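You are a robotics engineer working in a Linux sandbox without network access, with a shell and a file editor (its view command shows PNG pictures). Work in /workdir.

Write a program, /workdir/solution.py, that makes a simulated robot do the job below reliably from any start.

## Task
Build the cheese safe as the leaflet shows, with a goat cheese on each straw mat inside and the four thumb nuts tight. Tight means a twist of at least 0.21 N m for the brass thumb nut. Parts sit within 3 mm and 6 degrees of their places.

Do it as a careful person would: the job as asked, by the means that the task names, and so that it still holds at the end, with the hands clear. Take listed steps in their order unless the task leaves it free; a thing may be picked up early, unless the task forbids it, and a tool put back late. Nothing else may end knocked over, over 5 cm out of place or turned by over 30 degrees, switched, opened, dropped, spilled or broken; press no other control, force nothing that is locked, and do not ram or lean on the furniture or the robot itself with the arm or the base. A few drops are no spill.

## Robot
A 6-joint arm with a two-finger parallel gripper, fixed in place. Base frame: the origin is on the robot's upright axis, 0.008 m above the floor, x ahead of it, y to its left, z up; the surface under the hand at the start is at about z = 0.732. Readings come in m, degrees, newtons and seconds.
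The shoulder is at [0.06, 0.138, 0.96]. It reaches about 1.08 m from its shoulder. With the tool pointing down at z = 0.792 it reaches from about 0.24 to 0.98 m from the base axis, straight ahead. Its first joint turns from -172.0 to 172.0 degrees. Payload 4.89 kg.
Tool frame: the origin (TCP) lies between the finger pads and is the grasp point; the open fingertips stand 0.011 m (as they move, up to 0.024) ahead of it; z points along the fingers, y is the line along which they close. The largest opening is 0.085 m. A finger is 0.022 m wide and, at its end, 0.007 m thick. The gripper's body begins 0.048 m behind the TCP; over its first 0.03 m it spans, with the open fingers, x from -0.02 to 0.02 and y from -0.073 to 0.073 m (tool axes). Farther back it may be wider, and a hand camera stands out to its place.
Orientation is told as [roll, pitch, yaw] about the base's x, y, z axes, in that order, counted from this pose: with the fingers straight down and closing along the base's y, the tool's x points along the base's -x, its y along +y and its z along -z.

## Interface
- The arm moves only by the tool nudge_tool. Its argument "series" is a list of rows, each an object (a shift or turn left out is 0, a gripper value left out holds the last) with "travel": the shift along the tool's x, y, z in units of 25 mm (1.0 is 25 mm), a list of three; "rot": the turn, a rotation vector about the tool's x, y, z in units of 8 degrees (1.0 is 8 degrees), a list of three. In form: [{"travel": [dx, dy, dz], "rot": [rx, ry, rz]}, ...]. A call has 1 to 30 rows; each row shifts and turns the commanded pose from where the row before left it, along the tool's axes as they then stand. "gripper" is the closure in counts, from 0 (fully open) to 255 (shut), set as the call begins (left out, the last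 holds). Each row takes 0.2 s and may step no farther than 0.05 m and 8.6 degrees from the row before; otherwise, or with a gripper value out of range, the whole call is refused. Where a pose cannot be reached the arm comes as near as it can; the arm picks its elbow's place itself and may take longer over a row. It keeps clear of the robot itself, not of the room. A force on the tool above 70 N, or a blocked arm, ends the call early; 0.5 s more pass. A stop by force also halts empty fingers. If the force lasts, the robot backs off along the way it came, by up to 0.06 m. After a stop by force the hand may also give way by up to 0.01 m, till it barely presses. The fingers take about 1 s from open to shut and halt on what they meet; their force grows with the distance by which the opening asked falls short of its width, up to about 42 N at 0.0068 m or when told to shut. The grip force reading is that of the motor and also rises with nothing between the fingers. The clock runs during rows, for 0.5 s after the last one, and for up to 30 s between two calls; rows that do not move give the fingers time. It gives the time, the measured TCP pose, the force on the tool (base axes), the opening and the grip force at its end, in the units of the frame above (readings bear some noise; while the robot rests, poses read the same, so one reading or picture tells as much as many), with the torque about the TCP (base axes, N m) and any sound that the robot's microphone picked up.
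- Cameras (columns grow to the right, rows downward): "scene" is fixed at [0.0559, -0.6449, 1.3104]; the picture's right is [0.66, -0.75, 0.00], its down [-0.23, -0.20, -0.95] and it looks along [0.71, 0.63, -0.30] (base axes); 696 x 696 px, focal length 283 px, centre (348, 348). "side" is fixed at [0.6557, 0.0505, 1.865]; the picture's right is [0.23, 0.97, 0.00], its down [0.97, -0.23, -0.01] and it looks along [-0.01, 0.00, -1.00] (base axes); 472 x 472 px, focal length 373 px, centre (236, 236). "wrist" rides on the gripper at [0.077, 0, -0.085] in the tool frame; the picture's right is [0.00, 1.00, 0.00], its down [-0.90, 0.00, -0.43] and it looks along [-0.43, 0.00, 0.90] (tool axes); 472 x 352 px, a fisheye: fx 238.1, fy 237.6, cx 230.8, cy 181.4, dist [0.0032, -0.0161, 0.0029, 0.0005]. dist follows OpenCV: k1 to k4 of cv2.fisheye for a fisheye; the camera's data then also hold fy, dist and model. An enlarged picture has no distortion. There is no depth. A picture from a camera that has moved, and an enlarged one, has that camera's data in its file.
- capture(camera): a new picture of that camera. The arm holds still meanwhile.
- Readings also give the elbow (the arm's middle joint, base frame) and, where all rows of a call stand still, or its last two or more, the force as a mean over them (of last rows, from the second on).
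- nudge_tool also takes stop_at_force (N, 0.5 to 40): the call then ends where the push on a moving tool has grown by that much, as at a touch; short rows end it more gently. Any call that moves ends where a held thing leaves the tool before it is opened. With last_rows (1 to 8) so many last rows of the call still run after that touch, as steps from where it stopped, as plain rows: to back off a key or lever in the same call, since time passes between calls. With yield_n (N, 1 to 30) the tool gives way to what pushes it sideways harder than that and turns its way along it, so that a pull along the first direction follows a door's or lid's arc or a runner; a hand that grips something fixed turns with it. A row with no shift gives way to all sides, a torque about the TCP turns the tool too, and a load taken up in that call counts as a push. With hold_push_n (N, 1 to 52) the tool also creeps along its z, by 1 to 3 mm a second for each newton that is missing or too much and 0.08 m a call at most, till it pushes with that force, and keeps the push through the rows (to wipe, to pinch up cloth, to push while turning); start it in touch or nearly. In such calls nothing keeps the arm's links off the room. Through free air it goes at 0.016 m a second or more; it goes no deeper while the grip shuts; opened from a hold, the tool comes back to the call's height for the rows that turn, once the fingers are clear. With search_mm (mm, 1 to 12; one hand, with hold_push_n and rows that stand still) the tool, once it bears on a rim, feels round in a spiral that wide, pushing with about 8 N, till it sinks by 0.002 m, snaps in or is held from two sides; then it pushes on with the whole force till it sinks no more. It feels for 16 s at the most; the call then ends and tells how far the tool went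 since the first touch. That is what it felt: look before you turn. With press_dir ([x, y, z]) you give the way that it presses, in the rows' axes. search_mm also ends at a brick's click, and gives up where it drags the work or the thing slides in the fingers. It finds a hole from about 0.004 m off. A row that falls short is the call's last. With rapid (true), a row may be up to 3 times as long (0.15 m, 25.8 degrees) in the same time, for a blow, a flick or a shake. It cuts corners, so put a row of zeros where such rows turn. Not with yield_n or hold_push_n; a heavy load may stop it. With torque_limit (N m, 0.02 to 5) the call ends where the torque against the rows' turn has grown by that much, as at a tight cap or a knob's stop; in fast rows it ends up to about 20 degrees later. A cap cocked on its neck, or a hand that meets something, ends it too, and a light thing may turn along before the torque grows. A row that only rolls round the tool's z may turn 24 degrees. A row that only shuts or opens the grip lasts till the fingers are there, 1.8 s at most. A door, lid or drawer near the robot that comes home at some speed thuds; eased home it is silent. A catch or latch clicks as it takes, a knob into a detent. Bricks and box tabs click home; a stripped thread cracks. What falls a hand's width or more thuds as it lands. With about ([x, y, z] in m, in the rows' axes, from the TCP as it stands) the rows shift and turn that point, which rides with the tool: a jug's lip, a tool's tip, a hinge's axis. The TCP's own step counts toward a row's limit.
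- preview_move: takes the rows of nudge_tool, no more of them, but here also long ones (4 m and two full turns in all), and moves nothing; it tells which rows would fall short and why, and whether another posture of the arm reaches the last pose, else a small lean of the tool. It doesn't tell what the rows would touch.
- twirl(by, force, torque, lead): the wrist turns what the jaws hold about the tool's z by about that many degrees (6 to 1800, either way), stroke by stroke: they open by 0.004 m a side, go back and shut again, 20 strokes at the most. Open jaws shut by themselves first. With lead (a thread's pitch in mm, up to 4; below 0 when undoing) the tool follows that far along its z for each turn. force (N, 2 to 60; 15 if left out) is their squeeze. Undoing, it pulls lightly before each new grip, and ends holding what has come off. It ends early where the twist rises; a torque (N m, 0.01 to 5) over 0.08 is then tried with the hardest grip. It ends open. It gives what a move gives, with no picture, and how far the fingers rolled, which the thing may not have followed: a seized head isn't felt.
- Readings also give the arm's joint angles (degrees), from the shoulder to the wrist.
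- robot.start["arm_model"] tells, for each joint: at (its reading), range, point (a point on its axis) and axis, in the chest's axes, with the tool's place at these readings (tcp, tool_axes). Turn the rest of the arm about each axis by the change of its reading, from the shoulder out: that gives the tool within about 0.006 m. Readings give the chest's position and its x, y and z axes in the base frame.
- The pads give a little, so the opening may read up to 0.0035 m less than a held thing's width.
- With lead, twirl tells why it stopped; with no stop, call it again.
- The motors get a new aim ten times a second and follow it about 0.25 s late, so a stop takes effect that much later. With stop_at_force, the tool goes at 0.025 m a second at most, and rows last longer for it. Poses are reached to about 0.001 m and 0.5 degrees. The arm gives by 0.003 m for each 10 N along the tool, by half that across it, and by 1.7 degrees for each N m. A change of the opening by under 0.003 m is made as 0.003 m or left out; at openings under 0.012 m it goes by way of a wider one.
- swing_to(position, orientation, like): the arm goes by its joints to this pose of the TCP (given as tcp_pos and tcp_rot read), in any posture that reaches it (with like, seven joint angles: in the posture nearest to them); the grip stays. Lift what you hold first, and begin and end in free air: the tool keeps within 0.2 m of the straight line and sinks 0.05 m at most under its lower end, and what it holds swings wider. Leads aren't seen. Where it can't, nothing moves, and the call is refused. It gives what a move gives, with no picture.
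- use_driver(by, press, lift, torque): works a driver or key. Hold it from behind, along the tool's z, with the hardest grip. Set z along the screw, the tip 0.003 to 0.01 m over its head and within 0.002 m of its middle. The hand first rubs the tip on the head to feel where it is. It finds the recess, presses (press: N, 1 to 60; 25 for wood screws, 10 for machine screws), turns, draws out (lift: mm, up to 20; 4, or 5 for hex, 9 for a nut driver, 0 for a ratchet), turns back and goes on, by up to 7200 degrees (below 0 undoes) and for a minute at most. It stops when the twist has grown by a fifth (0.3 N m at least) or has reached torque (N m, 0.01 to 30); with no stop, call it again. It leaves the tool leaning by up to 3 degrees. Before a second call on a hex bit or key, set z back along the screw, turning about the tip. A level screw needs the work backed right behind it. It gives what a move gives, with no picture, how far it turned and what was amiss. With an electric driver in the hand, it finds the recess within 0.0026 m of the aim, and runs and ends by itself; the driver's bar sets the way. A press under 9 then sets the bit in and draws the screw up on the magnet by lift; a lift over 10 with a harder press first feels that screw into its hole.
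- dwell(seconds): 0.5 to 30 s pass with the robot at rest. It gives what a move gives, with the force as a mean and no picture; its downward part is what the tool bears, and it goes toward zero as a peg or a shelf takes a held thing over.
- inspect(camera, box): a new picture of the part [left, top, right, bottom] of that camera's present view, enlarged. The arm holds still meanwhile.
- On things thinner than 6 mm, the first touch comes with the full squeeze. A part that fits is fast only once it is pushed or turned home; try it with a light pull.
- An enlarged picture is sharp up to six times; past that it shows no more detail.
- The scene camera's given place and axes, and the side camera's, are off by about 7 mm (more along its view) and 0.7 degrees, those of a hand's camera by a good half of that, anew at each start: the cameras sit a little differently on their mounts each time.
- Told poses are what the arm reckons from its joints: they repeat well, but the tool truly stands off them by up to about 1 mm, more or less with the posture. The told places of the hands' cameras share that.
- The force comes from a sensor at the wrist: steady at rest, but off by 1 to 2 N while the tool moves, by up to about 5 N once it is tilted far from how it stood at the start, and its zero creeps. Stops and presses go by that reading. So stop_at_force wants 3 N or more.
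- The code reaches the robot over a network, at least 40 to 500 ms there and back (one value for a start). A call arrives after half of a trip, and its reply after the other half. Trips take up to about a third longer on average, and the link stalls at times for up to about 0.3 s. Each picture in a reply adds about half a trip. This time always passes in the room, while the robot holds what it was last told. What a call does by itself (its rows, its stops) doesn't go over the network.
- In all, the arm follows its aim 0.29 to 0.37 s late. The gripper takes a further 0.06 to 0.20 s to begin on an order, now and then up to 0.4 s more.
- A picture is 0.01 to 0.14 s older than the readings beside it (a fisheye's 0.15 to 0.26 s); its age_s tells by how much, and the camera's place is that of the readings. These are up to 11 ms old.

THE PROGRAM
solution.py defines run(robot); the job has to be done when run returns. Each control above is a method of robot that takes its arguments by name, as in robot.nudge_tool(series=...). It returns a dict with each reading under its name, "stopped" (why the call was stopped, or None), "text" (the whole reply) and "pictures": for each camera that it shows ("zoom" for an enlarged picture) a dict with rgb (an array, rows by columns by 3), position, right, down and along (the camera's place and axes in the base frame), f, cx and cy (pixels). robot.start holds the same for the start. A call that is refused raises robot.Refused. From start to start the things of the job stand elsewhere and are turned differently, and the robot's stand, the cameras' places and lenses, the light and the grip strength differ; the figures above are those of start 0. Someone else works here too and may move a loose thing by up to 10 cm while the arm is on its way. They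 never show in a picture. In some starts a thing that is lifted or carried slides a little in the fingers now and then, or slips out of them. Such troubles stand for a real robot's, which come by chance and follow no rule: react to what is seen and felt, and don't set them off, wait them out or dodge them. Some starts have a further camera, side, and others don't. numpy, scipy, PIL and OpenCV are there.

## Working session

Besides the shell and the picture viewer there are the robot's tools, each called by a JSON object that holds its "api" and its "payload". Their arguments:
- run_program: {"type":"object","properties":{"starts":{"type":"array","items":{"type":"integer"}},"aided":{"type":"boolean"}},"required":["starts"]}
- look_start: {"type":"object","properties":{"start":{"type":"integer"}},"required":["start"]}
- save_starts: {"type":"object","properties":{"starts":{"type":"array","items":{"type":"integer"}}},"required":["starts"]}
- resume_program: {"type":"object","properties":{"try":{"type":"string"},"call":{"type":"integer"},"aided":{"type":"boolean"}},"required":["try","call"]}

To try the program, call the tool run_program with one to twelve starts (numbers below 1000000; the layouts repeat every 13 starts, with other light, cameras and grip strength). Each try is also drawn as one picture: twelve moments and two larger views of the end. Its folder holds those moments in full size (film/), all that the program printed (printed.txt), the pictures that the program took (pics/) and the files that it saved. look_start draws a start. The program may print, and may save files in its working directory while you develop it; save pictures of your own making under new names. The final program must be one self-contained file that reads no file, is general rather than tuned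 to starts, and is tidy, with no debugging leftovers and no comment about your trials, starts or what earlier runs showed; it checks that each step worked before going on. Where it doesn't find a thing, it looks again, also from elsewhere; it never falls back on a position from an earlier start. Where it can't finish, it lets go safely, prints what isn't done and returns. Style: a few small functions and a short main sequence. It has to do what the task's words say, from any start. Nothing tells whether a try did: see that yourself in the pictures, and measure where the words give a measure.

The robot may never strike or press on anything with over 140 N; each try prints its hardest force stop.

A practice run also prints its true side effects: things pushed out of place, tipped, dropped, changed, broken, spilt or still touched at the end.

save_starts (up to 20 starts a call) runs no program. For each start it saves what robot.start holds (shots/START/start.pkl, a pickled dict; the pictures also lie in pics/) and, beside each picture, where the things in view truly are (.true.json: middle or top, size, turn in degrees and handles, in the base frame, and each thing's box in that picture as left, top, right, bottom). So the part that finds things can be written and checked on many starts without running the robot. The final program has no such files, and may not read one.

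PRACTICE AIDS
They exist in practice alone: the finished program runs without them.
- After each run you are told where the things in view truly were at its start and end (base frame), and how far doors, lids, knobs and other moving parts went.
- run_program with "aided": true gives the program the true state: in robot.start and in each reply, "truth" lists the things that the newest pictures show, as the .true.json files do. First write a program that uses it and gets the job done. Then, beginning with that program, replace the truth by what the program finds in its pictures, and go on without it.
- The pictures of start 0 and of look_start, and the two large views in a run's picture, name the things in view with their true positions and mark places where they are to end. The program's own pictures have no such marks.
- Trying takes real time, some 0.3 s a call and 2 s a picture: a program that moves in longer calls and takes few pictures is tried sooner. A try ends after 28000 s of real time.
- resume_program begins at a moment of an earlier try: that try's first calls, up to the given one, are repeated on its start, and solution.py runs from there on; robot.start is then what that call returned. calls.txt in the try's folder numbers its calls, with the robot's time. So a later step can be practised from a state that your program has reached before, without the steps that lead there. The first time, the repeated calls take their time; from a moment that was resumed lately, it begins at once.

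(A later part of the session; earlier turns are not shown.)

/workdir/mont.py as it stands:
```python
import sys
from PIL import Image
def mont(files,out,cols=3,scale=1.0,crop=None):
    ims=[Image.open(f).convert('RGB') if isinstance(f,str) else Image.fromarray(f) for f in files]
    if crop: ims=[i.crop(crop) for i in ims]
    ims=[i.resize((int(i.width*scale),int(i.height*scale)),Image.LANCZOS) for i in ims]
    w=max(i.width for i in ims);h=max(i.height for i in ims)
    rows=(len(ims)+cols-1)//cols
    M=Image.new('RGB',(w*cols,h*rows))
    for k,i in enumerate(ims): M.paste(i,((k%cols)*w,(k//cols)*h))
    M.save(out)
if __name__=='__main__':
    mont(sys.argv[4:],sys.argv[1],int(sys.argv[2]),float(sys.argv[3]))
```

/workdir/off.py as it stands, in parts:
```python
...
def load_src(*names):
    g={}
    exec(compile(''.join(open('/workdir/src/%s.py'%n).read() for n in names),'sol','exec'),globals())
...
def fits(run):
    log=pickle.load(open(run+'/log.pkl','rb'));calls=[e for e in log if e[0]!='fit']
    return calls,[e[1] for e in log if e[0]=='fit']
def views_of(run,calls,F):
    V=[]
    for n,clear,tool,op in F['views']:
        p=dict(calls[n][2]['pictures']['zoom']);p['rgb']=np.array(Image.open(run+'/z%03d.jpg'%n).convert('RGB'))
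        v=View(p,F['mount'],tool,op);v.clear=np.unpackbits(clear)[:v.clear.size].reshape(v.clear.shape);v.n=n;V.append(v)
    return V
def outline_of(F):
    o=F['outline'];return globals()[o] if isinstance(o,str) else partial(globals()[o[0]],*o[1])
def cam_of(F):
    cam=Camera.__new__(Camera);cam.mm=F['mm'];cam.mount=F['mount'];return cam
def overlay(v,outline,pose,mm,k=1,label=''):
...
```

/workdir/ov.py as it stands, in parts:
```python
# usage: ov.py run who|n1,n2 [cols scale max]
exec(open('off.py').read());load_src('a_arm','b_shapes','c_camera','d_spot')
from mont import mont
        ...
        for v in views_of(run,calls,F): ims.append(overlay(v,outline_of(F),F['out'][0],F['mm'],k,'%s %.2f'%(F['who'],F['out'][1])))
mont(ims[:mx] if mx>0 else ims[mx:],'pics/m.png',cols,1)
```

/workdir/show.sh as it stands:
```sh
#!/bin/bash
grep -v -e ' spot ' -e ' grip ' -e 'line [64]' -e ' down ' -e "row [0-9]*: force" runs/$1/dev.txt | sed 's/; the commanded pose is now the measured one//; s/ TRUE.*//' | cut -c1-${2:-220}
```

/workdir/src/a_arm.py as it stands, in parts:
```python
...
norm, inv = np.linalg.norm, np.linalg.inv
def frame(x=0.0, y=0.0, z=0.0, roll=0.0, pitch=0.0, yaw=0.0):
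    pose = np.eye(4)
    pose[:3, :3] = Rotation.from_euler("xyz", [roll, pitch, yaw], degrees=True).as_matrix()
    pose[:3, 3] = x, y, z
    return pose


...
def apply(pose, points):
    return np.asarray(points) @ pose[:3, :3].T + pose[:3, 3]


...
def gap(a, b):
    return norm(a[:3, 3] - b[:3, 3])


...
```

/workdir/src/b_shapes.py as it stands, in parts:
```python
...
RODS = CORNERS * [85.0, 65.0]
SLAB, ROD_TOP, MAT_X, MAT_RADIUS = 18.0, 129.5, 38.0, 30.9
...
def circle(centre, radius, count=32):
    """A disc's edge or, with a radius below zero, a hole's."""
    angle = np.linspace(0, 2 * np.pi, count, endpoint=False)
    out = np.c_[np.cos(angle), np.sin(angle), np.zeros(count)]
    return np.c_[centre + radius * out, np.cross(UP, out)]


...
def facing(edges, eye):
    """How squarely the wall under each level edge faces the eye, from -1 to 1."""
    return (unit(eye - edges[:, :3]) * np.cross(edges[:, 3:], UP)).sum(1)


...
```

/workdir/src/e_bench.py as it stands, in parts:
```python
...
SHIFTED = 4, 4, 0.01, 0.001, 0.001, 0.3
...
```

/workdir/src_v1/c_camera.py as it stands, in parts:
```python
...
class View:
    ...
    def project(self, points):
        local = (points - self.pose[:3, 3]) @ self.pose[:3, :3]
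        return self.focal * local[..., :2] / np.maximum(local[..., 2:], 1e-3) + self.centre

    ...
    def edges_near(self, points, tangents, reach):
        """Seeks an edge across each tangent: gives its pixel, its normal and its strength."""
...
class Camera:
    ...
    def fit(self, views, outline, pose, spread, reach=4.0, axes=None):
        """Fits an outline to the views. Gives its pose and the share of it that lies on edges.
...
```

{"api": "run_program", "payload": {"starts": [0,1,3,4,5,6,8,10], "aided": true}}

```text
start 0: the program ran to its end; ended at 451 s after 204 calls; force stops 0; side effects: safe post0 is still touched; picture: runs/017_start0/film.png
truly, at the start (base frame, m): grooved post middle [0.694, 0.184, 0.783], turned -77.0 degrees; grooved post middle [0.644, 0.23, 0.783], turned 15.0 degrees; grooved post middle [0.799, 0.265, 0.783], turned 162.0 degrees; grooved post middle [0.674, 0.327, 0.783], turned 65.0 degrees; short mesh panel middle [0.853, 0.19, 0.79], turned -87.0 degrees; short mesh panel middle [0.893, 0.192, 0.79], turned -87.0 degrees; long mesh panel middle [0.932, 0.194, 0.79], turned -87.0 degrees; long mesh panel middle [0.971, 0.196, 0.79], turned -87.0 degrees; round goat cheese middle [0.657, -0.241, 0.754], turned 119.0 degrees; round goat cheese middle [0.531, -0.236, 0.746], turned -97.0 degrees; cheese safe roof middle [0.834, -0.308, 0.75], turned 170.0 degrees; brass thumb nut middle [0.515, -0.056, 0.739], turned 79.0 degrees; brass thumb nut middle [0.597, 0.088, 0.739], turned 79.0 degrees; brass thumb nut middle [0.952, -0.068, 0.739], turned 68.0 degrees; brass thumb nut middle [0.959, 0.062, 0.739], turned -148.0 degrees; cheese safe base middle [0.793, -0.016, 0.8], turned -103.0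 degrees
truly, at the end (base frame, m): grooved post middle [0.715, -0.077, 0.849], turned -13.0 degrees; grooved post middle [0.752, 0.078, 0.8], turned -103.0 degrees; grooved post middle [0.799, 0.265, 0.783], turned 162.0 degrees; grooved post middle [0.674, 0.327, 0.783], turned 65.0 degrees; short mesh panel middle [0.853, 0.19, 0.79], turned -87.0 degrees; short mesh panel middle [0.893, 0.192, 0.79], turned -87.0 degrees; long mesh panel middle [0.932, 0.194, 0.79], turned -87.0 degrees; long mesh panel middle [0.971, 0.196, 0.79], turned -87.0 degrees; round goat cheese middle [0.784, -0.048, 0.763], turned 46.0 degrees; round goat cheese middle [0.8, 0.02, 0.763], turned -80.0 degrees; cheese safe roof middle [0.834, -0.308, 0.75], turned 170.0 degrees; brass thumb nut middle [0.515, -0.056, 0.739], turned 79.0 degrees; brass thumb nut middle [0.597, 0.088, 0.739], turned 79.0 degrees; brass thumb nut middle [0.952, -0.068, 0.739], turned 68.0 degrees; brass thumb nut middle [0.959, 0.062, 0.739], turned -148.0 degrees; cheese safe base middle [0.792, -0.014, 0.8], turned -104.0 degrees
Trying again: the post does not go into its place.
Not finished: the post does not go into its place.

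start 1: the program ran to its end; ended at 288 s after 145 calls; force stops 0; side effects: none; picture: runs/017_start1/film.png
truly, at the start (base frame, m): grooved post middle [0.496, 0.201, 0.798], turned -133.0 degrees; grooved post middle [0.701, 0.247, 0.798], turned -44.0 degrees; grooved post middle [0.649, 0.325, 0.798], turned 151.0 degrees; grooved post middle [0.547, 0.348, 0.798], turned 116.0 degrees; short mesh panel middle [0.824, 0.337, 0.806], turned -129.0 degrees; short mesh panel middle [0.857, 0.31, 0.806], turned -129.0 degrees; long mesh panel middle [0.89, 0.284, 0.806], turned -129.0 degrees; long mesh panel middle [0.923, 0.257, 0.806], turned -129.0 degrees; round goat cheese middle [0.89, 0.094, 0.759], turned 94.0 degrees; round goat cheese middle [0.433, -0.142, 0.759], turned -67.0 degrees; cheese safe roof middle [0.742, -0.191, 0.763], turned 152.0 degrees; brass thumb nut middle [0.478, 0.373, 0.751], turned 109.0 degrees; brass thumb nut middle [0.548, 0.281, 0.751], turned -64.0 degrees; brass thumb nut middle [0.801, 0.029, 0.751], turned -78.0 degrees; brass thumb nut middle [0.448, 0.1, 0.751], turned 158.0 degrees; cheese slate middle [0.545, -0.093, 0.746], turned -103.0 degrees
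truly, at the end (base frame, m): grooved post middle [0.496, 0.201, 0.798], turned -133.0 degrees; grooved post middle [0.701, 0.247, 0.798], turned -44.0 degrees; grooved post middle [0.649, 0.325, 0.798], turned 151.0 degrees; grooved post middle [0.547, 0.348, 0.798], turned 116.0 degrees; short mesh panel middle [0.824, 0.337, 0.806], turned -129.0 degrees; short mesh panel middle [0.857, 0.31, 0.806], turned -129.0 degrees; long mesh panel middle [0.89, 0.284, 0.806], turned -129.0 degrees; long mesh panel middle [0.923, 0.257, 0.806], turned -129.0 degrees; round goat cheese middle [0.675, 0.18, 0.777], turned 76.0 degrees; round goat cheese middle [0.685, 0.135, 0.788], turned 57.0 degrees; cheese safe roof middle [0.742, -0.191, 0.763], turned 152.0 degrees; brass thumb nut middle [0.478, 0.373, 0.751], turned 109.0 degrees; brass thumb nut middle [0.548, 0.281, 0.751], turned -64.0 degrees; brass thumb nut middle [0.801, 0.029, 0.751], turned -78.0 degrees; brass thumb nut middle [0.448, 0.1, 0.751], turned 158.0 degrees
Trying again: the rods are not to be seen.
Trying again: a part slipped out of the fingers.
Trying again: a part slipped out of the fingers.
Trying again: no loose cheese is to be seen.
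Not finished: no loose cheese is to be seen.

start 3: the program ran to its end; ended at 334 s after 162 calls; force stops 0; side effects: safe post1 is still touched; picture: runs/017_start3/film.png
truly, at the start (base frame, m): grooved post middle [0.515, 0.444, 0.797], turned -56.0 degrees; grooved post middle [0.428, 0.454, 0.797], turned 28.0 degrees; grooved post middle [0.384, 0.519, 0.797], turned -171.0 degrees; grooved post middle [0.463, 0.565, 0.797], turned 102.0 degrees; short mesh panel middle [0.597, 0.501, 0.805], turned -72.0 degrees; short mesh panel middle [0.638, 0.514, 0.805], turned -72.0 degrees; long mesh panel middle [0.68, 0.527, 0.805], turned -72.0 degrees; long mesh panel middle [0.721, 0.541, 0.805], turned -72.0 degrees; round goat cheese middle [0.455, 0.042, 0.757], turned 120.0 degrees; round goat cheese middle [0.337, 0.171, 0.757], turned -42.0 degrees; cheese safe roof middle [0.73, -0.068, 0.761], turned -81.0 degrees; brass thumb nut middle [0.775, 0.347, 0.749], turned 168.0 degrees; brass thumb nut middle [0.403, 0.308, 0.749], turned -175.0 degrees; brass thumb nut middle [0.429, 0.243, 0.749], turned 12.0 degrees; brass thumb nut middle [0.782, 0.26, 0.749], turned 31.0 degrees; cheese slate middle [0.547, 0.068, 0.744], turned -85.0 degrees
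truly, at the end (base frame, m): grooved post middle [0.515, 0.444, 0.797], turned -56.0 degrees; grooved post middle [0.537, 0.371, 0.874], turned -85.0 degrees; grooved post middle [0.384, 0.519, 0.797], turned -171.0 degrees; grooved post middle [0.463, 0.565, 0.797], turned 102.0 degrees; short mesh panel middle [0.597, 0.501, 0.805], turned -72.0 degrees; short mesh panel middle [0.638, 0.514, 0.805], turned -72.0 degrees; long mesh panel middle [0.68, 0.527, 0.805], turned -72.0 degrees; long mesh panel middle [0.721, 0.541, 0.805], turned -72.0 degrees; round goat cheese middle [0.615, 0.25, 0.775], turned -144.0 degrees; round goat cheese middle [0.608, 0.329, 0.775], turned -37.0 degrees; cheese safe roof middle [0.73, -0.068, 0.761], turned -81.0 degrees; brass thumb nut middle [0.775, 0.347, 0.749], turned 168.0 degrees; brass thumb nut middle [0.403, 0.308, 0.749], turned -175.0 degrees; brass thumb nut middle [0.429, 0.243, 0.749], turned 12.0 degrees; brass thumb nut middle [0.782, 0.26, 0.749], turned 31.0 degrees; cheese safe base middle [0.612, 0.29, 0.817], turned -85.0 degrees
Trying again: the cheese has moved.
Trying again: the post does not go into its place.
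Not finished: the post does not go into its place.

start 4: the program ran to its end; ended at 534 s after 271 calls; force stops 0; side effects: safe post0 is still touched; picture: runs/017_start4/film.png
truly, at the start (base frame, m): grooved post middle [0.441, 0.425, 0.789], turned -99.0 degrees; grooved post middle [0.523, 0.482, 0.789], turned 1.0 degrees; grooved post middle [0.508, 0.554, 0.789], turned -142.0 degrees; grooved post middle [0.591, 0.584, 0.789], turned 92.0 degrees; short mesh panel middle [0.676, 0.616, 0.796], turned -121.0 degrees; short mesh panel middle [0.713, 0.595, 0.796], turned -121.0 degrees; long mesh panel middle [0.749, 0.573, 0.796], turned -121.0 degrees; long mesh panel middle [0.785, 0.551, 0.796], turned -121.0 degrees; round goat cheese middle [0.418, 0.318, 0.75], turned 57.0 degrees; round goat cheese middle [0.442, 0.026, 0.75], turned -7.0 degrees; cheese safe roof middle [0.778, 0.007, 0.754], turned 13.0 degrees; brass thumb nut middle [0.775, 0.432, 0.742], turned -126.0 degrees; brass thumb nut middle [0.444, 0.628, 0.742], turned -22.0 degrees; brass thumb nut middle [0.409, 0.471, 0.742], turned 178.0 degrees; brass thumb nut middle [0.382, 0.185, 0.742], turned -15.0 degrees; cheese slate middle [0.558, 0.104, 0.737], turned -88.0 degrees
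truly, at the end (base frame, m): grooved post middle [0.569, 0.403, 0.877], turned -88.0 degrees; grooved post middle [0.523, 0.482, 0.789], turned 1.0 degrees; grooved post middle [0.508, 0.554, 0.789], turned -142.0 degrees; grooved post middle [0.591, 0.584, 0.789], turned 92.0 degrees; short mesh panel middle [0.676, 0.616, 0.796], turned -121.0 degrees; short mesh panel middle [0.713, 0.595, 0.796], turned -121.0 degrees; long mesh panel middle [0.749, 0.573, 0.796], turned -121.0 degrees; long mesh panel middle [0.785, 0.551, 0.796], turned -121.0 degrees; round goat cheese middle [0.638, 0.281, 0.768], turned 119.0 degrees; round goat cheese middle [0.636, 0.359, 0.768], turned 25.0 degrees; cheese safe roof middle [0.778, 0.007, 0.754], turned 13.0 degrees; brass thumb nut middle [0.775, 0.432, 0.742], turned -126.0 degrees; brass thumb nut middle [0.444, 0.628, 0.742], turned -22.0 degrees; brass thumb nut middle [0.409, 0.471, 0.742], turned 178.0 degrees; brass thumb nut middle [0.382, 0.185, 0.742], turned -15.0 degrees; cheese safe base middle [0.637, 0.32, 0.808], turned -88.0 degrees
Trying again: the rods are not to be seen.
Trying again: the post does not go into its place.
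Not finished: the post does not go into its place.

start 5: the program ran to its end; ended at 331 s after 155 calls; force stops 0; side effects: safe post1 is still touched; picture: runs/017_start5/film.png
truly, at the start (base frame, m): grooved post middle [0.729, 0.148, 0.797], turned -101.0 degrees; grooved post middle [0.65, 0.213, 0.797], turned -39.0 degrees; grooved post middle [0.802, 0.172, 0.797], turned 161.0 degrees; grooved post middle [0.767, 0.392, 0.797], turned 78.0 degrees; short mesh panel middle [0.898, 0.252, 0.804], turned -123.0 degrees; short mesh panel middle [0.933, 0.229, 0.804], turned -123.0 degrees; long mesh panel middle [0.967, 0.206, 0.804], turned -123.0 degrees; long mesh panel middle [1.002, 0.184, 0.804], turned -123.0 degrees; round goat cheese middle [0.589, 0.132, 0.758], turned 31.0 degrees; round goat cheese middle [0.529, 0.002, 0.758], turned -151.0 degrees; cheese safe roof middle [0.877, -0.284, 0.762], turned -92.0 degrees; brass thumb nut middle [0.915, -0.123, 0.751], turned -169.0 degrees; brass thumb nut middle [0.634, 0.295, 0.751], turned 171.0 degrees; brass thumb nut middle [0.776, 0.258, 0.751], turned -115.0 degrees; brass thumb nut middle [0.546, -0.196, 0.751], turned 80.0 degrees; cheese slate middle [0.635, -0.194, 0.746], turned 77.0 degrees
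truly, at the end (base frame, m): grooved post middle [0.729, 0.148, 0.797], turned -101.0 degrees; grooved post middle [0.725, 0.093, 0.93], turned -103.0 degrees; grooved post middle [0.802, 0.172, 0.797], turned 161.0 degrees; grooved post middle [0.767, 0.392, 0.797], turned 78.0 degrees; short mesh panel middle [0.898, 0.252, 0.804], turned -123.0 degrees; short mesh panel middle [0.933, 0.229, 0.804], turned -123.0 degrees; long mesh panel middle [0.967, 0.206, 0.804], turned -123.0 degrees; long mesh panel middle [1.002, 0.184, 0.804], turned -123.0 degrees; round goat cheese middle [0.76, -0.041, 0.776], turned -75.0 degrees; round goat cheese middle [0.776, 0.034, 0.776], turned -134.0 degrees; cheese safe roof middle [0.877, -0.284, 0.762], turned -92.0 degrees; brass thumb nut middle [0.915, -0.123, 0.751], turned -169.0 degrees; brass thumb nut middle [0.634, 0.295, 0.751], turned 171.0 degrees; brass thumb nut middle [0.776, 0.258, 0.751], turned -115.0 degrees; brass thumb nut middle [0.546, -0.196, 0.751], turned 80.0 degrees; cheese safe base middle [0.768, -0.004, 0.815], turned -103.0 degrees
Trying again: the post does not go into its place.
Not finished: the post does not go into its place.

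start 6: the program ran to its end; ended at 264 s after 118 calls; force stops 0; side effects: none; picture: runs/017_start6/film.png
truly, at the start (base frame, m): grooved post middle [0.526, 0.13, 0.799], turned -135.0 degrees; grooved post middle [0.606, 0.253, 0.799], turned -10.0 degrees; grooved post middle [0.523, 0.368, 0.799], turned 139.0 degrees; grooved post middle [0.629, 0.394, 0.799], turned 62.0 degrees; short mesh panel middle [0.696, 0.327, 0.806], turned -105.0 degrees; short mesh panel middle [0.738, 0.316, 0.806], turned -105.0 degrees; long mesh panel middle [0.781, 0.304, 0.806], turned -105.0 degrees; long mesh panel middle [0.823, 0.292, 0.806], turned -105.0 degrees; round goat cheese middle [0.864, 0.035, 0.758], turned 144.0 degrees; round goat cheese middle [0.447, -0.235, 0.758], turned -150.0 degrees; cheese safe roof middle [0.742, -0.26, 0.762], turned 159.0 degrees; brass thumb nut middle [0.865, 0.226, 0.75], turned 141.0 degrees; brass thumb nut middle [0.493, 0.201, 0.75], turned 125.0 degrees; brass thumb nut middle [0.486, -0.066, 0.75], turned 4.0 degrees; brass thumb nut middle [0.573, 0.183, 0.75], turned 79.0 degrees
truly, at the end (base frame, m): grooved post middle [0.526, 0.13, 0.799], turned -135.0 degrees; grooved post middle [0.606, 0.253, 0.799], turned -10.0 degrees; grooved post middle [0.523, 0.368, 0.799], turned 139.0 degrees; grooved post middle [0.629, 0.394, 0.799], turned 62.0 degrees; short mesh panel middle [0.696, 0.327, 0.806], turned -105.0 degrees; short mesh panel middle [0.738, 0.316, 0.806], turned -105.0 degrees; long mesh panel middle [0.781, 0.304, 0.806], turned -105.0 degrees; long mesh panel middle [0.823, 0.292, 0.806], turned -105.0 degrees; round goat cheese middle [0.674, 0.022, 0.777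], turned -120.0 degrees; round goat cheese middle [0.687, 0.1, 0.777], turned -104.0 degrees; cheese safe roof middle [0.742, -0.26, 0.762], turned 159.0 degrees; brass thumb nut middle [0.865, 0.226, 0.75], turned 141.0 degrees; brass thumb nut middle [0.493, 0.201, 0.75], turned 125.0 degrees; brass thumb nut middle [0.486, -0.066, 0.75], turned 4.0 degrees; brass thumb nut middle [0.573, 0.183, 0.75], turned 79.0 degrees; cheese safe base middle [0.677, 0.061, 0.818], turned -104.0 degrees
Trying again: a part slipped out of the fingers.
Trying again: the base is not to be seen.
Trying again: no loose cheese is to be seen.
Not finished: no loose cheese is to be seen.

start 8: the program ran to its end; ended at 695 s after 330 calls; force stops 0; side effects: safe post2 is still touched; picture: runs/017_start8/film.png
truly, at the start (base frame, m): grooved post middle [0.502, 0.444, 0.795], turned -104.0 degrees; grooved post middle [0.454, 0.483, 0.795], turned -8.0 degrees; grooved post middle [0.534, 0.526, 0.795], turned 164.0 degrees; grooved post middle [0.523, 0.594, 0.795], turned 83.0 degrees; short mesh panel middle [0.676, 0.542, 0.802], turned -109.0 degrees; short mesh panel middle [0.714, 0.529, 0.802], turned -109.0 degrees; long mesh panel middle [0.752, 0.516, 0.802], turned -109.0 degrees; long mesh panel middle [0.79, 0.503, 0.802], turned -109.0 degrees; round goat cheese middle [0.427, 0.198, 0.758], turned -35.0 degrees; round goat cheese middle [0.371, 0.018, 0.758], turned 125.0 degrees; cheese safe roof middle [0.747, -0.058, 0.762], turned 14.0 degrees; brass thumb nut middle [0.399, 0.323, 0.751], turned -155.0 degrees; brass thumb nut middle [0.47, 0.36, 0.751], turned 14.0 degrees; brass thumb nut middle [0.524, -0.056, 0.751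], turned 58.0 degrees; brass thumb nut middle [0.356, 0.189, 0.751], turned -170.0 degrees
truly, at the end (base frame, m): grooved post middle [0.575, 0.195, 0.812], turned -5.0 degrees; grooved post middle [0.59, 0.356, 0.812], turned -95.0 degrees; grooved post middle [0.698, 0.183, 0.819], turned 85.0 degrees; grooved post middle [0.523, 0.594, 0.795], turned 83.0 degrees; short mesh panel middle [0.676, 0.542, 0.802], turned -109.0 degrees; short mesh panel middle [0.714, 0.529, 0.802], turned -109.0 degrees; long mesh panel middle [0.752, 0.516, 0.802], turned -109.0 degrees; long mesh panel middle [0.79, 0.503, 0.802], turned -109.0 degrees; round goat cheese middle [0.641, 0.233, 0.775], turned 50.0 degrees; round goat cheese middle [0.647, 0.306, 0.775], turned 150.0 degrees; cheese safe roof middle [0.747, -0.058, 0.762], turned 14.0 degrees; brass thumb nut middle [0.399, 0.323, 0.751], turned -155.0 degrees; brass thumb nut middle [0.47, 0.36, 0.751], turned 14.0 degrees; brass thumb nut middle [0.524, -0.056, 0.751], turned 58.0 degrees; brass thumb nut middle [0.356, 0.189, 0.751], turned -170.0 degrees; cheese safe base middle [0.644, 0.27, 0.813], turned -95.0 degrees
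Trying again: the base is not to be seen.
Trying again: the post does not go into its place.
Not finished: the post does not go into its place.

start 10: the program ran to its end; ended at 1127 s after 480 calls; force stops 0; side effects: none; picture: runs/017_start10/film.png
truly, at the start (base frame, m): grooved post middle [0.599, 0.362, 0.796], turned -81.0 degrees; grooved post middle [0.573, 0.42, 0.796], turned 34.0 degrees; grooved post middle [0.487, 0.49, 0.796], turned 163.0 degrees; grooved post middle [0.695, 0.671, 0.796], turned 133.0 degrees; short mesh panel middle [0.744, 0.517, 0.803], turned -94.0 degrees; short mesh panel middle [0.783, 0.514, 0.803], turned -94.0 degrees; long mesh panel middle [0.822, 0.511, 0.803], turned -94.0 degrees; long mesh panel middle [0.861, 0.508, 0.803], turned -94.0 degrees; round goat cheese middle [0.478, 0.108, 0.759], turned 166.0 degrees; round goat cheese middle [0.901, 0.317, 0.759], turned 120.0 degrees; cheese safe roof middle [0.893, -0.019, 0.763], turned -12.0 degrees; brass thumb nut middle [0.654, 0.575, 0.752], turned -104.0 degrees; brass thumb nut middle [0.507, 0.187, 0.752], turned -1.0 degrees; brass thumb nut middle [0.557, 0.358, 0.752], turned 18.0 degrees; brass thumb nut middle [0.554, 0.206, 0.752], turned 152.0 degrees; cheese slate middle [0.693, 0.045, 0.748], turned -81.0 degrees
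truly, at the end (base frame, m): grooved post middle [0.695, 0.18, 0.812], turned 9.0 degrees; grooved post middle [0.815, 0.198, 0.812], turned 99.0 degrees; grooved post middle [0.67, 0.338, 0.812], turned -82.0 degrees; grooved post middle [0.791, 0.356, 0.812], turned -171.0 degrees; short mesh panel middle [0.744, 0.517, 0.803], turned -94.0 degrees; short mesh panel middle [0.783, 0.514, 0.803], turned -94.0 degrees; long mesh panel middle [0.822, 0.511, 0.803], turned -94.0 degrees; long mesh panel middle [0.861, 0.508, 0.803], turned -94.0 degrees; round goat cheese middle [0.737, 0.303, 0.776], turned 175.0 degrees; round goat cheese middle [0.747, 0.233, 0.776], turned -170.0 degrees; cheese safe roof middle [0.893, -0.019, 0.763], turned -12.0 degrees; brass thumb nut middle [0.654, 0.575, 0.752], turned -104.0 degrees; brass thumb nut middle [0.507, 0.187, 0.752], turned -1.0 degrees; brass thumb nut middle [0.557, 0.358, 0.752], turned 18.0 degrees; brass thumb nut middle [0.554, 0.206, 0.752], turned 152.0 degrees
Trying again: the base is not to be seen.
Trying again: the base is not to be seen.
Trying again: the base is not to be seen.
Trying again: the base is not to be seen.
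Trying again: the base is not to be seen.
Trying again: the base is not to be seen.
Trying again: the base is not to be seen.
Not finished: a short panel could not be fitted.
```

```bash
cd /workdir; grep -h -e track runs/017_start{1,4,6,8,10}/dev.txt | cut -c1-90 | awk '{printf "%s %s %s %s %s q=%s\n",$1,$5,$6,$7,$11,$12}' | paste - - - | head -24; ./show.sh 017_start3 150 | tail -22
```

```text
34/89 (-0.14 -0.34 0.00 0.00) q=0.74	42/103 (0.25 -0.13 0.00 0.23) q=0.74	50/117 (0.01 -0.27 0.00 0.19) q=0.62
60/134 (0.27 -0.43 0.00 0.04) q=0.97	76/163 (-0.13 0.10 0.00 -0.05) q=0.94	93/194 (0.10 -0.04 0.00 -0.01) q=0.86
131/262 (0.43 -0.16 0.00 0.14) q=1.00	34/94 (0.23 0.13 0.00 0.02) q=0.61	42/109 (0.18 0.42 0.00 0.12) q=0.69
50/124 (0.03 -0.01 0.00 -0.06) q=0.66	60/142 (0.09 -0.08 0.00 0.01) q=0.66	68/157 (-0.14 0.10 0.00 0.07) q=0.64
76/172 (-0.20 0.21 0.00 0.02) q=0.80	101/217 (0.03 0.38 0.00 0.14) q=0.71	109/232 (-0.39 0.18 0.00 -0.03) q=0.81
134/277 (-0.02 -0.51 0.00 -0.08) q=0.92	34/96 (-0.20 -0.18 0.00 0.00) q=0.65	42/111 (0.17 -0.43 0.00 -0.08) q=0.96
67/156 (-0.11 0.17 0.00 0.07) q=0.98	84/190 (0.23 -0.04 0.00 -0.03) q=0.79	104/236 (-0.00 -0.27 0.00 -0.03) q=0.90
34/96 (-0.01 -0.11 0.00 0.03) q=0.85	59/140 (-0.19 -0.06 0.00 -0.02) q=0.89	84/184 (0.19 -0.28 0.00 0.07) q=0.94
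127/277 (0.32 0.18 0.00 -0.35) q=0.97	171/372 (0.14 -0.52 0.00 0.00) q=0.70	191/415 (-0.15 -0.43 0.00 0.04) q=0.85
34/115 (-0.06 0.11 0.00 -0.13) q=0.96	59/164 (-0.15 -0.17 0.00 0.13) q=0.98	84/215 (0.47 -0.37 0.00 -0.10) q=0.73
104/264 (0.13 0.12 0.00 -0.18) q=0.95	174/417 (-0.81 -0.93 0.00 0.26) q=0.79	194/464 (-1.14 -0.44 0.00 0.26) q=0.84
226/540 (-0.18 -0.02 0.00 -0.01) q=0.90	301/710 (0.39 0.62 0.00 0.02) q=0.80	384/900 (-0.31 0.90 0.00 -0.18) q=0.67
404/948 (-0.58 0.60 0.00 0.09) q=0.60	424/995 (-0.47 0.82 0.00 -0.20) q=0.54	444/1041 (-0.59 1.10 0.00 -0.39) q=0.59
464/1088 (-0.66 0.93 0.00 -0.23) q=0.55		
132/284   lower 4 False 25.8 [-3.5  1.3 -1.2] [ 0.04 -0.01  0.  ] (0.50 0.42 -87.55 | -0.30 0.10 0.16)
134/287    line (0.49 0.51 -82.65 | -0.20 0.10 0.16)
135/289   lower 5 False 30.1 [-2.8  2.3 -1.4] [ 0.01  0.03 -0.01] (0.52 0.40 -83.05 | -0.30 0.20 0.26)
137/292    line (0.39 0.33 -79.65 | -0.30 0.10 -0.24)
138/294   lower 6 False 33.4 [-2.8  2.6 -0.4] [0.02 0.02 0.  ] (0.02 0.15 -79.65 | -0.40 0.30 -0.24)
140/297    line (0.24 0.73 -76.35 | -0.30 0.20 0.36)
141/298   lower 7 False 36.6 [-2.9  1.6 -0.4] [0.18 0.1  0.  ] (0.14 0.92 -76.35 | -0.20 0.20 0.36)
143/301    line (0.81 0.12 -73.05 | -0.50 0.10 -0.04)
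144/303   lower 8 False 39.7 [-4.8  3.3 -0.1] [0.14 0.08 0.  ] (0.62 0.12 -73.05 | -0.50 0.20 -0.04)
146/306    line (-0.02 0.41 -70.04 | -0.70 0.20 -0.04)
147/308   lower 9 False 42.7 [-5.3  3.5  0.1] [0.12 0.1  0.  ] (-0.02 0.60 -69.95 | -0.60 0.20 0.06)
149/311    line (0.99 -0.11 -66.85 | -0.50 0.20 -0.44)
150/313   lower 10 False 45.7 [-1.   0.3 -1.3] [ 0.02 -0.01 -0.02] (0.99 -0.30 -66.85 | -0.60 0.20 -0.44)
152/316    line (0.84 -0.82 -63.04 | -1.10 0.20 0.16)
153/319   lower 11 False 47.2 [-5.5 -0.7  1.2] [ 0.    0.04 -0.01] (0.85 -0.91 -65.23 | -1.20 0.20 0.26)
155/322    line (0.20 -0.17 -61.84 | -1.10 0.30 -0.14)
156/324   lower 12 False 50.6 [-4.2  0.1 -0.6] [-0.05  0.11  0.01] (0.09 0.11 -61.74 | -0.90 0.30 -0.14)
158/327    line (-0.32 0.78 -58.04 | -0.80 0.60 -0.04)
159/328   lower 13 False 54.2 [-3.1  2.4 -0.5] [ 0.13  0.04 -0.01] (-0.33 0.87 -58.04 | -0.70 0.60 -0.04)
161/332    line (-0.05 0.79 -53.74 | -0.80 0.40 -0.04)
162/334   lower 14 False 55.1 [-2.   1.6 -0.9] [ 0.18  0.11 -0.02] (-0.51 1.09 -57.04 | -0.70 0.60 -0.04)
162/334 TROUBLE the post does not go into its place
```

```bash
cd /workdir && cat > ovc.py <<'E'
# usage: ovc.py crop scale cols run:sel ...   (centre crops)
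exec(open('off.py').read());load_src('a_arm','b_shapes','c_camera','d_spot')
from mont import mont
h,k,cols=int(sys.argv[1]),float(sys.argv[2]),int(sys.argv[3]);ims=[]
for a in sys.argv[4:]:
    r,sel=a.split(':');run='runs/'+r;calls,FS=fits(run);sel=sel.split(',')
    for F in FS:
        if F['who'] in sel or str(F['n']) in sel:
            for v in views_of(run,calls,F):
                im=overlay(v,outline_of(F),F['out'][0],F['mm'],k);H,W=im.shape[:2];im=im[max(0,H//2-h):H//2+h,max(0,W//2-h):W//2+h].copy()
                cv2.putText(im,'%s %d %.2f'%(r[4:],v.n,F['out'][1]),(4,16),0,.5,(0,255,255),1);ims.append(im)
mont(ims[:24],'pics/m.png',cols,1)
E
python3 ovc.py 110 3 6 017_start10:track_base
```

```text
(no output)
```

View /workdir/pics/m.png

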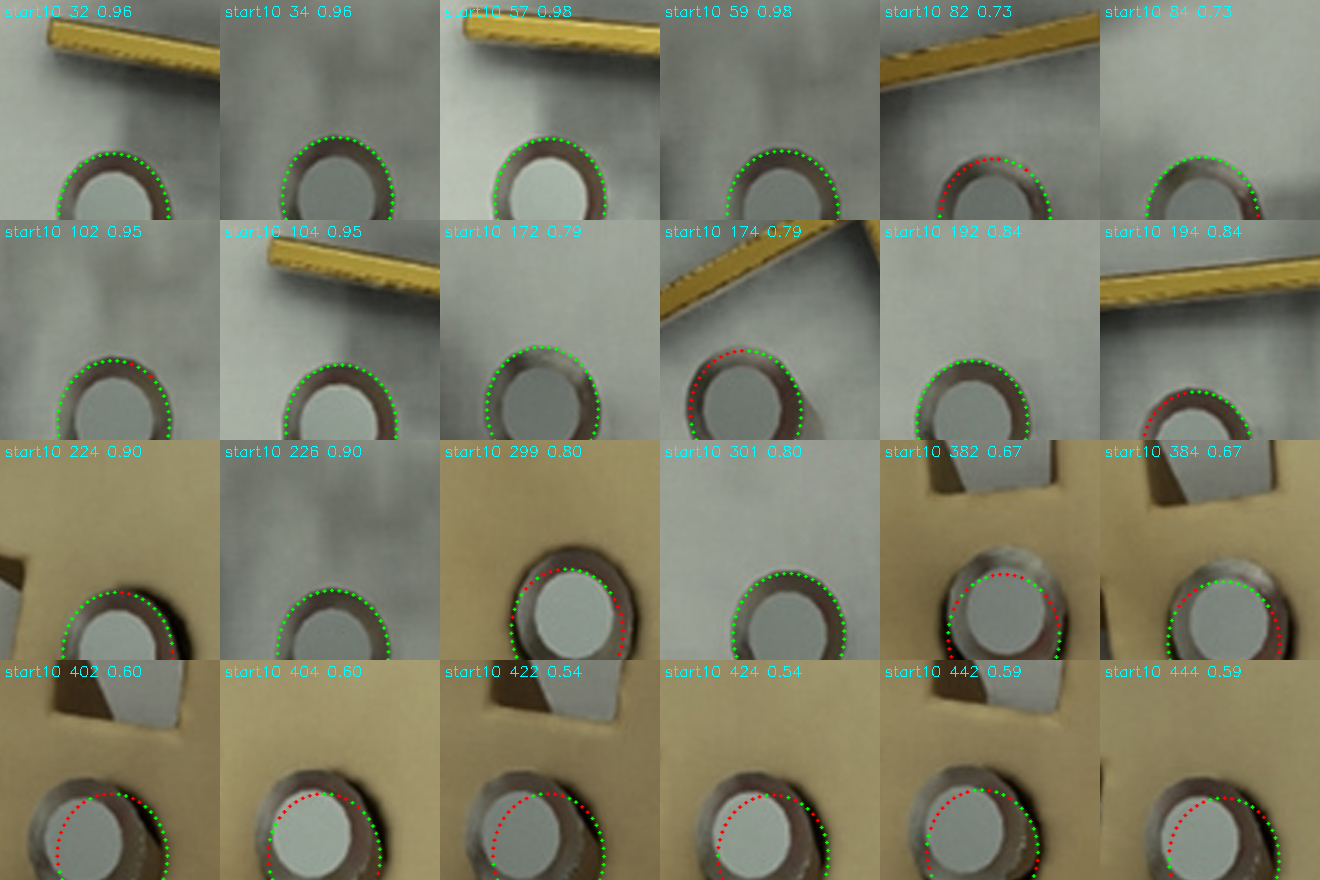

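```bash
cd /workdir && for s in 3 5; do echo == $s; grep -v -e ' spot ' -e ' grip ' runs/017_start$s/dev.txt | sed 's/ TRUE.*//; s/\[nudge_tool\] STOP//' | awk '/take post/{p=1} p' | head -27 | cut -c1-140; done;  echo; for s in 0 8 10; do echo == $s; ./show.sh 017_start$s | awk '/take post/{p=1;printf "\n"} p&&/lower/{printf "%s:%s ",$3,$5}'; done
```

```text
== 3
104/220  take post (427.97 453.53 853.87 | -0.03 -0.08 27.64) (0.03 -0.12 0.01 | -0.03 -0.08 0.06) 1.00 0.99
106/225  down True (0.05 -0.69 0.08 | 0.10 0.20 0.04) [-0.1 -0.1  0.1]
107/226  shut 0.0272 0.027028688132500367 41.1 [0.3 0.  0.2]
111/234  in hand (-0.41 -0.19 0.64 | -0.42 0.00 0.02) 0.88 -4 5 9
114/241    line (0.36 0.08 23.35 | -0.20 -0.30 0.07)
117/260   lower 0 True 9.0 [-0.6  3.1  0.4] [ 0.31 -0.01  0.02] (0.50 -0.59 -104.95 | -0.20 0.10 -0.04)
119/264    line (0.49 0.22 -101.25 | -0.30 0.10 -0.04)
120/265        ['stopped in row 5: force']
120/265   lower 0 False 12.4 [-0.7  0.5 -0.7] [ 0.02 -0.04 -0.01] (0.61 0.41 -101.45 | -0.30 0.10 0.06)
122/268    line (0.48 0.43 -97.25 | -0.20 0.00 0.06)
123/270        ['stopped in row 4: force']
123/270   lower 1 False 15.1 [-0.8  0.6 -1.3] [ 0.02 -0.05 -0.02] (0.60 0.50 -98.65 | -0.20 0.10 0.06)
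125/273    line (0.51 0.61 -94.55 | -0.20 0.10 0.06)
126/275        ['stopped in row 5: force']
126/275   lower 2 False 18.8 [-0.5  0.3 -0.8] [ 0.   -0.04 -0.01] (0.51 0.61 -94.85 | -0.20 0.10 0.06)
128/278    line (0.50 0.70 -90.65 | -0.10 0.10 -0.44)
129/279        ['stopped in row 2: force']
129/279   lower 3 False 22.9 [-3.1  2.1 -1.4] [0.02 0.   0.  ] (0.31 0.51 -90.55 | -0.20 0.20 -0.44)
131/282    line (0.27 0.45 -86.35 | -0.20 0.00 0.06)
132/284        ['stopped in row 6: force']
132/284   lower 4 False 25.8 [-3.5  1.3 -1.2] [ 0.04 -0.01  0.  ] (0.50 0.42 -87.55 | -0.30 0.10 0.16)
134/287    line (0.49 0.51 -82.65 | -0.20 0.10 0.16)
135/289        ['stopped in row 3: force']
135/289   lower 5 False 30.1 [-2.8  2.3 -1.4] [ 0.01  0.03 -0.01] (0.52 0.40 -83.05 | -0.30 0.20 0.26)
137/292    line (0.39 0.33 -79.65 | -0.30 0.10 -0.24)
138/294        ['stopped in row 4: force']
138/294   lower 6 False 33.4 [-2.8  2.6 -0.4] [0.02 0.02 0.  ] (0.02 0.15 -79.65 | -0.40 0.30 -0.24)
== 5
98/213  take post (650.21 213.37 851.29 | -0.05 0.74 -38.82) (-0.21 -0.20 0.26 | -0.05 0.74 -0.09) 0.91 1.00
100/218  down True (-0.22 0.34 0.21 | -0.20 -0.30 -0.32) [-0.2  0.2  0.4]
101/219  shut 0.0255 0.025700819561968253 23.1 [0.2 0.1 0.7]
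105/225  in hand (0.02 -0.32 0.95 | 0.60 0.40 0.13) 0.89 0 0 0
108/230    line (-0.25 0.22 21.58 | -0.04 -0.01 -0.12)
110/239        ['stopped in row 6: force']
110/239   lower 0 False 115.2 [0.5 0.  0.3] [0.   0.05 0.  ] (-0.15 -0.04 5.18 | 0.16 0.19 -0.12)
112/242    line (-0.12 0.27 8.08 | 0.16 0.19 -0.12)
113/244        ['stopped in row 11: force']
113/244   lower 0 False 115.3 [0.  0.4 0.2] [0.02 0.07 0.01] (-0.07 0.31 5.28 | 0.06 0.19 -0.12)
115/248    line (0.07 0.14 8.68 | 0.06 0.19 -0.12)
116/251        ['stopped in row 12: force']
116/251   lower 1 False 115.3 [ 0.  -0.2  0.2] [ 0.1  -0.03  0.02] (0.43 -0.41 5.28 | -0.14 -0.21 0.38)
118/254    line (-0.27 0.18 8.98 | -0.24 -0.22 -0.02)
119/257        ['stopped in row 11: force']
119/257   lower 2 False 115.4 [-0.1 -0.4  0.1] [ 0.07 -0.06  0.  ] (-0.51 0.09 5.38 | -0.14 -0.21 -0.02)
121/260    line (0.18 0.32 8.68 | -0.44 -0.02 -0.02)
122/263        ['stopped in row 12: force']
122/263   lower 3 False 115.3 [ 0.1 -0.1  0.2] [0.09 0.04 0.03] (0.51 -0.06 5.28 | -0.24 -0.22 -0.02)
124/266    line (-0.37 0.15 8.78 | -0.24 -0.22 -0.02)
125/269        ['stopped in row 11: force']
125/269   lower 4 False 115.1 [-0.7 -0.6  0.2] [0.04 0.14 0.  ] (-0.11 0.09 5.08 | -0.34 -0.32 -0.02)
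127/272    line (0.34 0.13 8.68 | -0.04 0.19 -0.02)
128/276        ['stopped in row 12: force']
128/276   lower 5 False 115.2 [ 0.  -0.1 -0.1] [ 0.04 -0.03 -0.01] (0.54 0.17 5.18 | -0.04 0.19 -0.02)
130/278    line (-0.64 0.10 8.98 | -0.44 0.18 -0.02)
131/282        ['stopped in row 13: force']

== 0

0:115.7 0:115.7 1:115.6 2:115.7 3:115.7 4:115.5 5:115.5 6:10.2 0:6.1 1:-0.5 
0:7.9 0:5.8 1:10.3 2:14.0 3:18.2 4:22.2 5:18.6 6:22.7 7:26.0 8:29.9 9:33.6 10:37.3 11:41.0 12:44.3 13:48.4 14:51.3 == 8

0:9.0 0:11.4 1:15.6 2:9.6 0:4.6 0:3.1 
0:114.7 0:114.5 1:114.4 2:114.8 3:9.0 0:1.6 
0:10.4 0:6.9 1:10.5 2:13.9 3:16.1 4:5.8 0:9.4 1:13.4 2:16.9 3:20.1 4:14.6 0:5.8 0:5.8 1:5.7 2:9.5 3:13.1 4:16.4 5:19.3 6:22.8 7:26.6 8:29.9 9:33.6 10:37.6 11:40.8 12:40.0 13:10.5 0:6.1 0:6.1 1:6.8 2:7.8 3:5.9 4:6.3 5:6.1 6:8.2 7:10.6 8:5.9 0:6.0 1:6.2 2:6.1 3:5.9 == 10

0:114.9 0:8.6 0:12.8 1:16.7 2:20.6 3:24.3 4:27.2 5:30.8 6:34.5 7:38.2 8:38.7 9:42.7 10:9.7 0:-1.5 
0:9.2 0:-0.3 
0:115.9 0:10.1 0:11.6 1:13.9 2:16.7 3:20.2 4:24.2 5:28.1 6:31.1 7:33.5 8:36.8 9:39.2 10:40.9 11:11.9 0:4.8 0:-0.2 
0:8.3 0:11.8 1:11.8 2:15.3 3:19.0 4:22.2 5:24.6 6:26.3 7:6.2 0:5.8 1:6.4 2:8.3 3:6.3 4:10.9 5:6.1 0:6.2 1:6.2 2:6.4 3:-0.8 
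```

```bash
cd /workdir && cat > t_rod.py <<'E'
exec(open('off.py').read());load_src('a_arm','b_shapes','c_camera','d_spot','e_bench')
def mk(r1,r2,z2):
    def o(eye):
        rim=circle([0,0,z2],r2,36);return np.vstack([circle([0,0,0],r1,36),rim[facing(rim,eye)<0.03]])
    return o
data=[]
for s in (0,1,3,4,5,6,8,10):
    run='runs/017_start%d'%s;calls,FS=fits(run)
    for F in FS:
        if F['who']=='track_base':
            for v in views_of(run,calls,F):
                tips=[F['pose']@frame(*np.r_[r,ROD_TOP]*F['mm']) for r in RODS]
                data.append((s,v,cam_of(F),min(tips,key=lambda t:gap(t,v.pose))))
print(len(data))
for par in [(1.9,2.95,-1),(2.0,2.95,-1),(2.0,3.05,-1),(2.1,3.05,-1)]:
    Q=[];R=[]
    for s,v,cam,g in data:
        best=max((cam.fit([v],mk(*par),g@frame(x/1e3,y/1e3),SHIFTED,1) for x,y in product((0,-1.2,1.2),repeat=2)),key=lambda r:r[1]);Q.append((s,best[1]))
        rr=[]
        for r,z in ((par[0],0),(par[1],-1)):
            e=circle([0,0,z],r,36);P=apply(best[0],e[:,:3]*cam.mm);f,n,st=v.edges_near(P,e[:,3:]@best[0][:3,:3].T,2.5)
            c=v.project(apply(best[0],[0,0,z*cam.mm]));rr.append(np.median(norm(f-c,axis=1)/norm(v.project(P)-c,axis=1))*r)
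        R.append((s,*rr,cam.mm*1e3))
    Q=np.array(Q);R=np.array(R);print(par,np.round(np.sort(Q[:,1])[[0,1,2,5,10,20,50]],2))
for s in (0,1,3,4,5,6,8,10): print(np.round(np.median(R[R[:,0]==s],0),2),end=' ')
E
python3 t_rod.py
```

```text
104
(1.9, 2.95, -1) [0.54 0.56 0.82 0.92 0.93 0.96 1.  ]
(2.0, 2.95, -1) [0.58 0.6  0.82 0.9  0.93 0.96 1.  ]
(2.0, 3.05, -1) [0.61 0.62 0.64 0.92 0.93 0.97 1.  ]
(2.1, 3.05, -1) [0.61 0.61 0.69 0.92 0.94 0.97 1.  ]
[0.   1.99 2.98 0.93] [1.   2.   2.98 1.01] [3.   2.   2.99 1.04] [4.   2.   2.97 1.01] [5.   2.01 2.95 0.99] [6.   2.   2.99 1.05] [8.   2.01 2.95 0.95] [10.    2.    3.01  0.94] 
```

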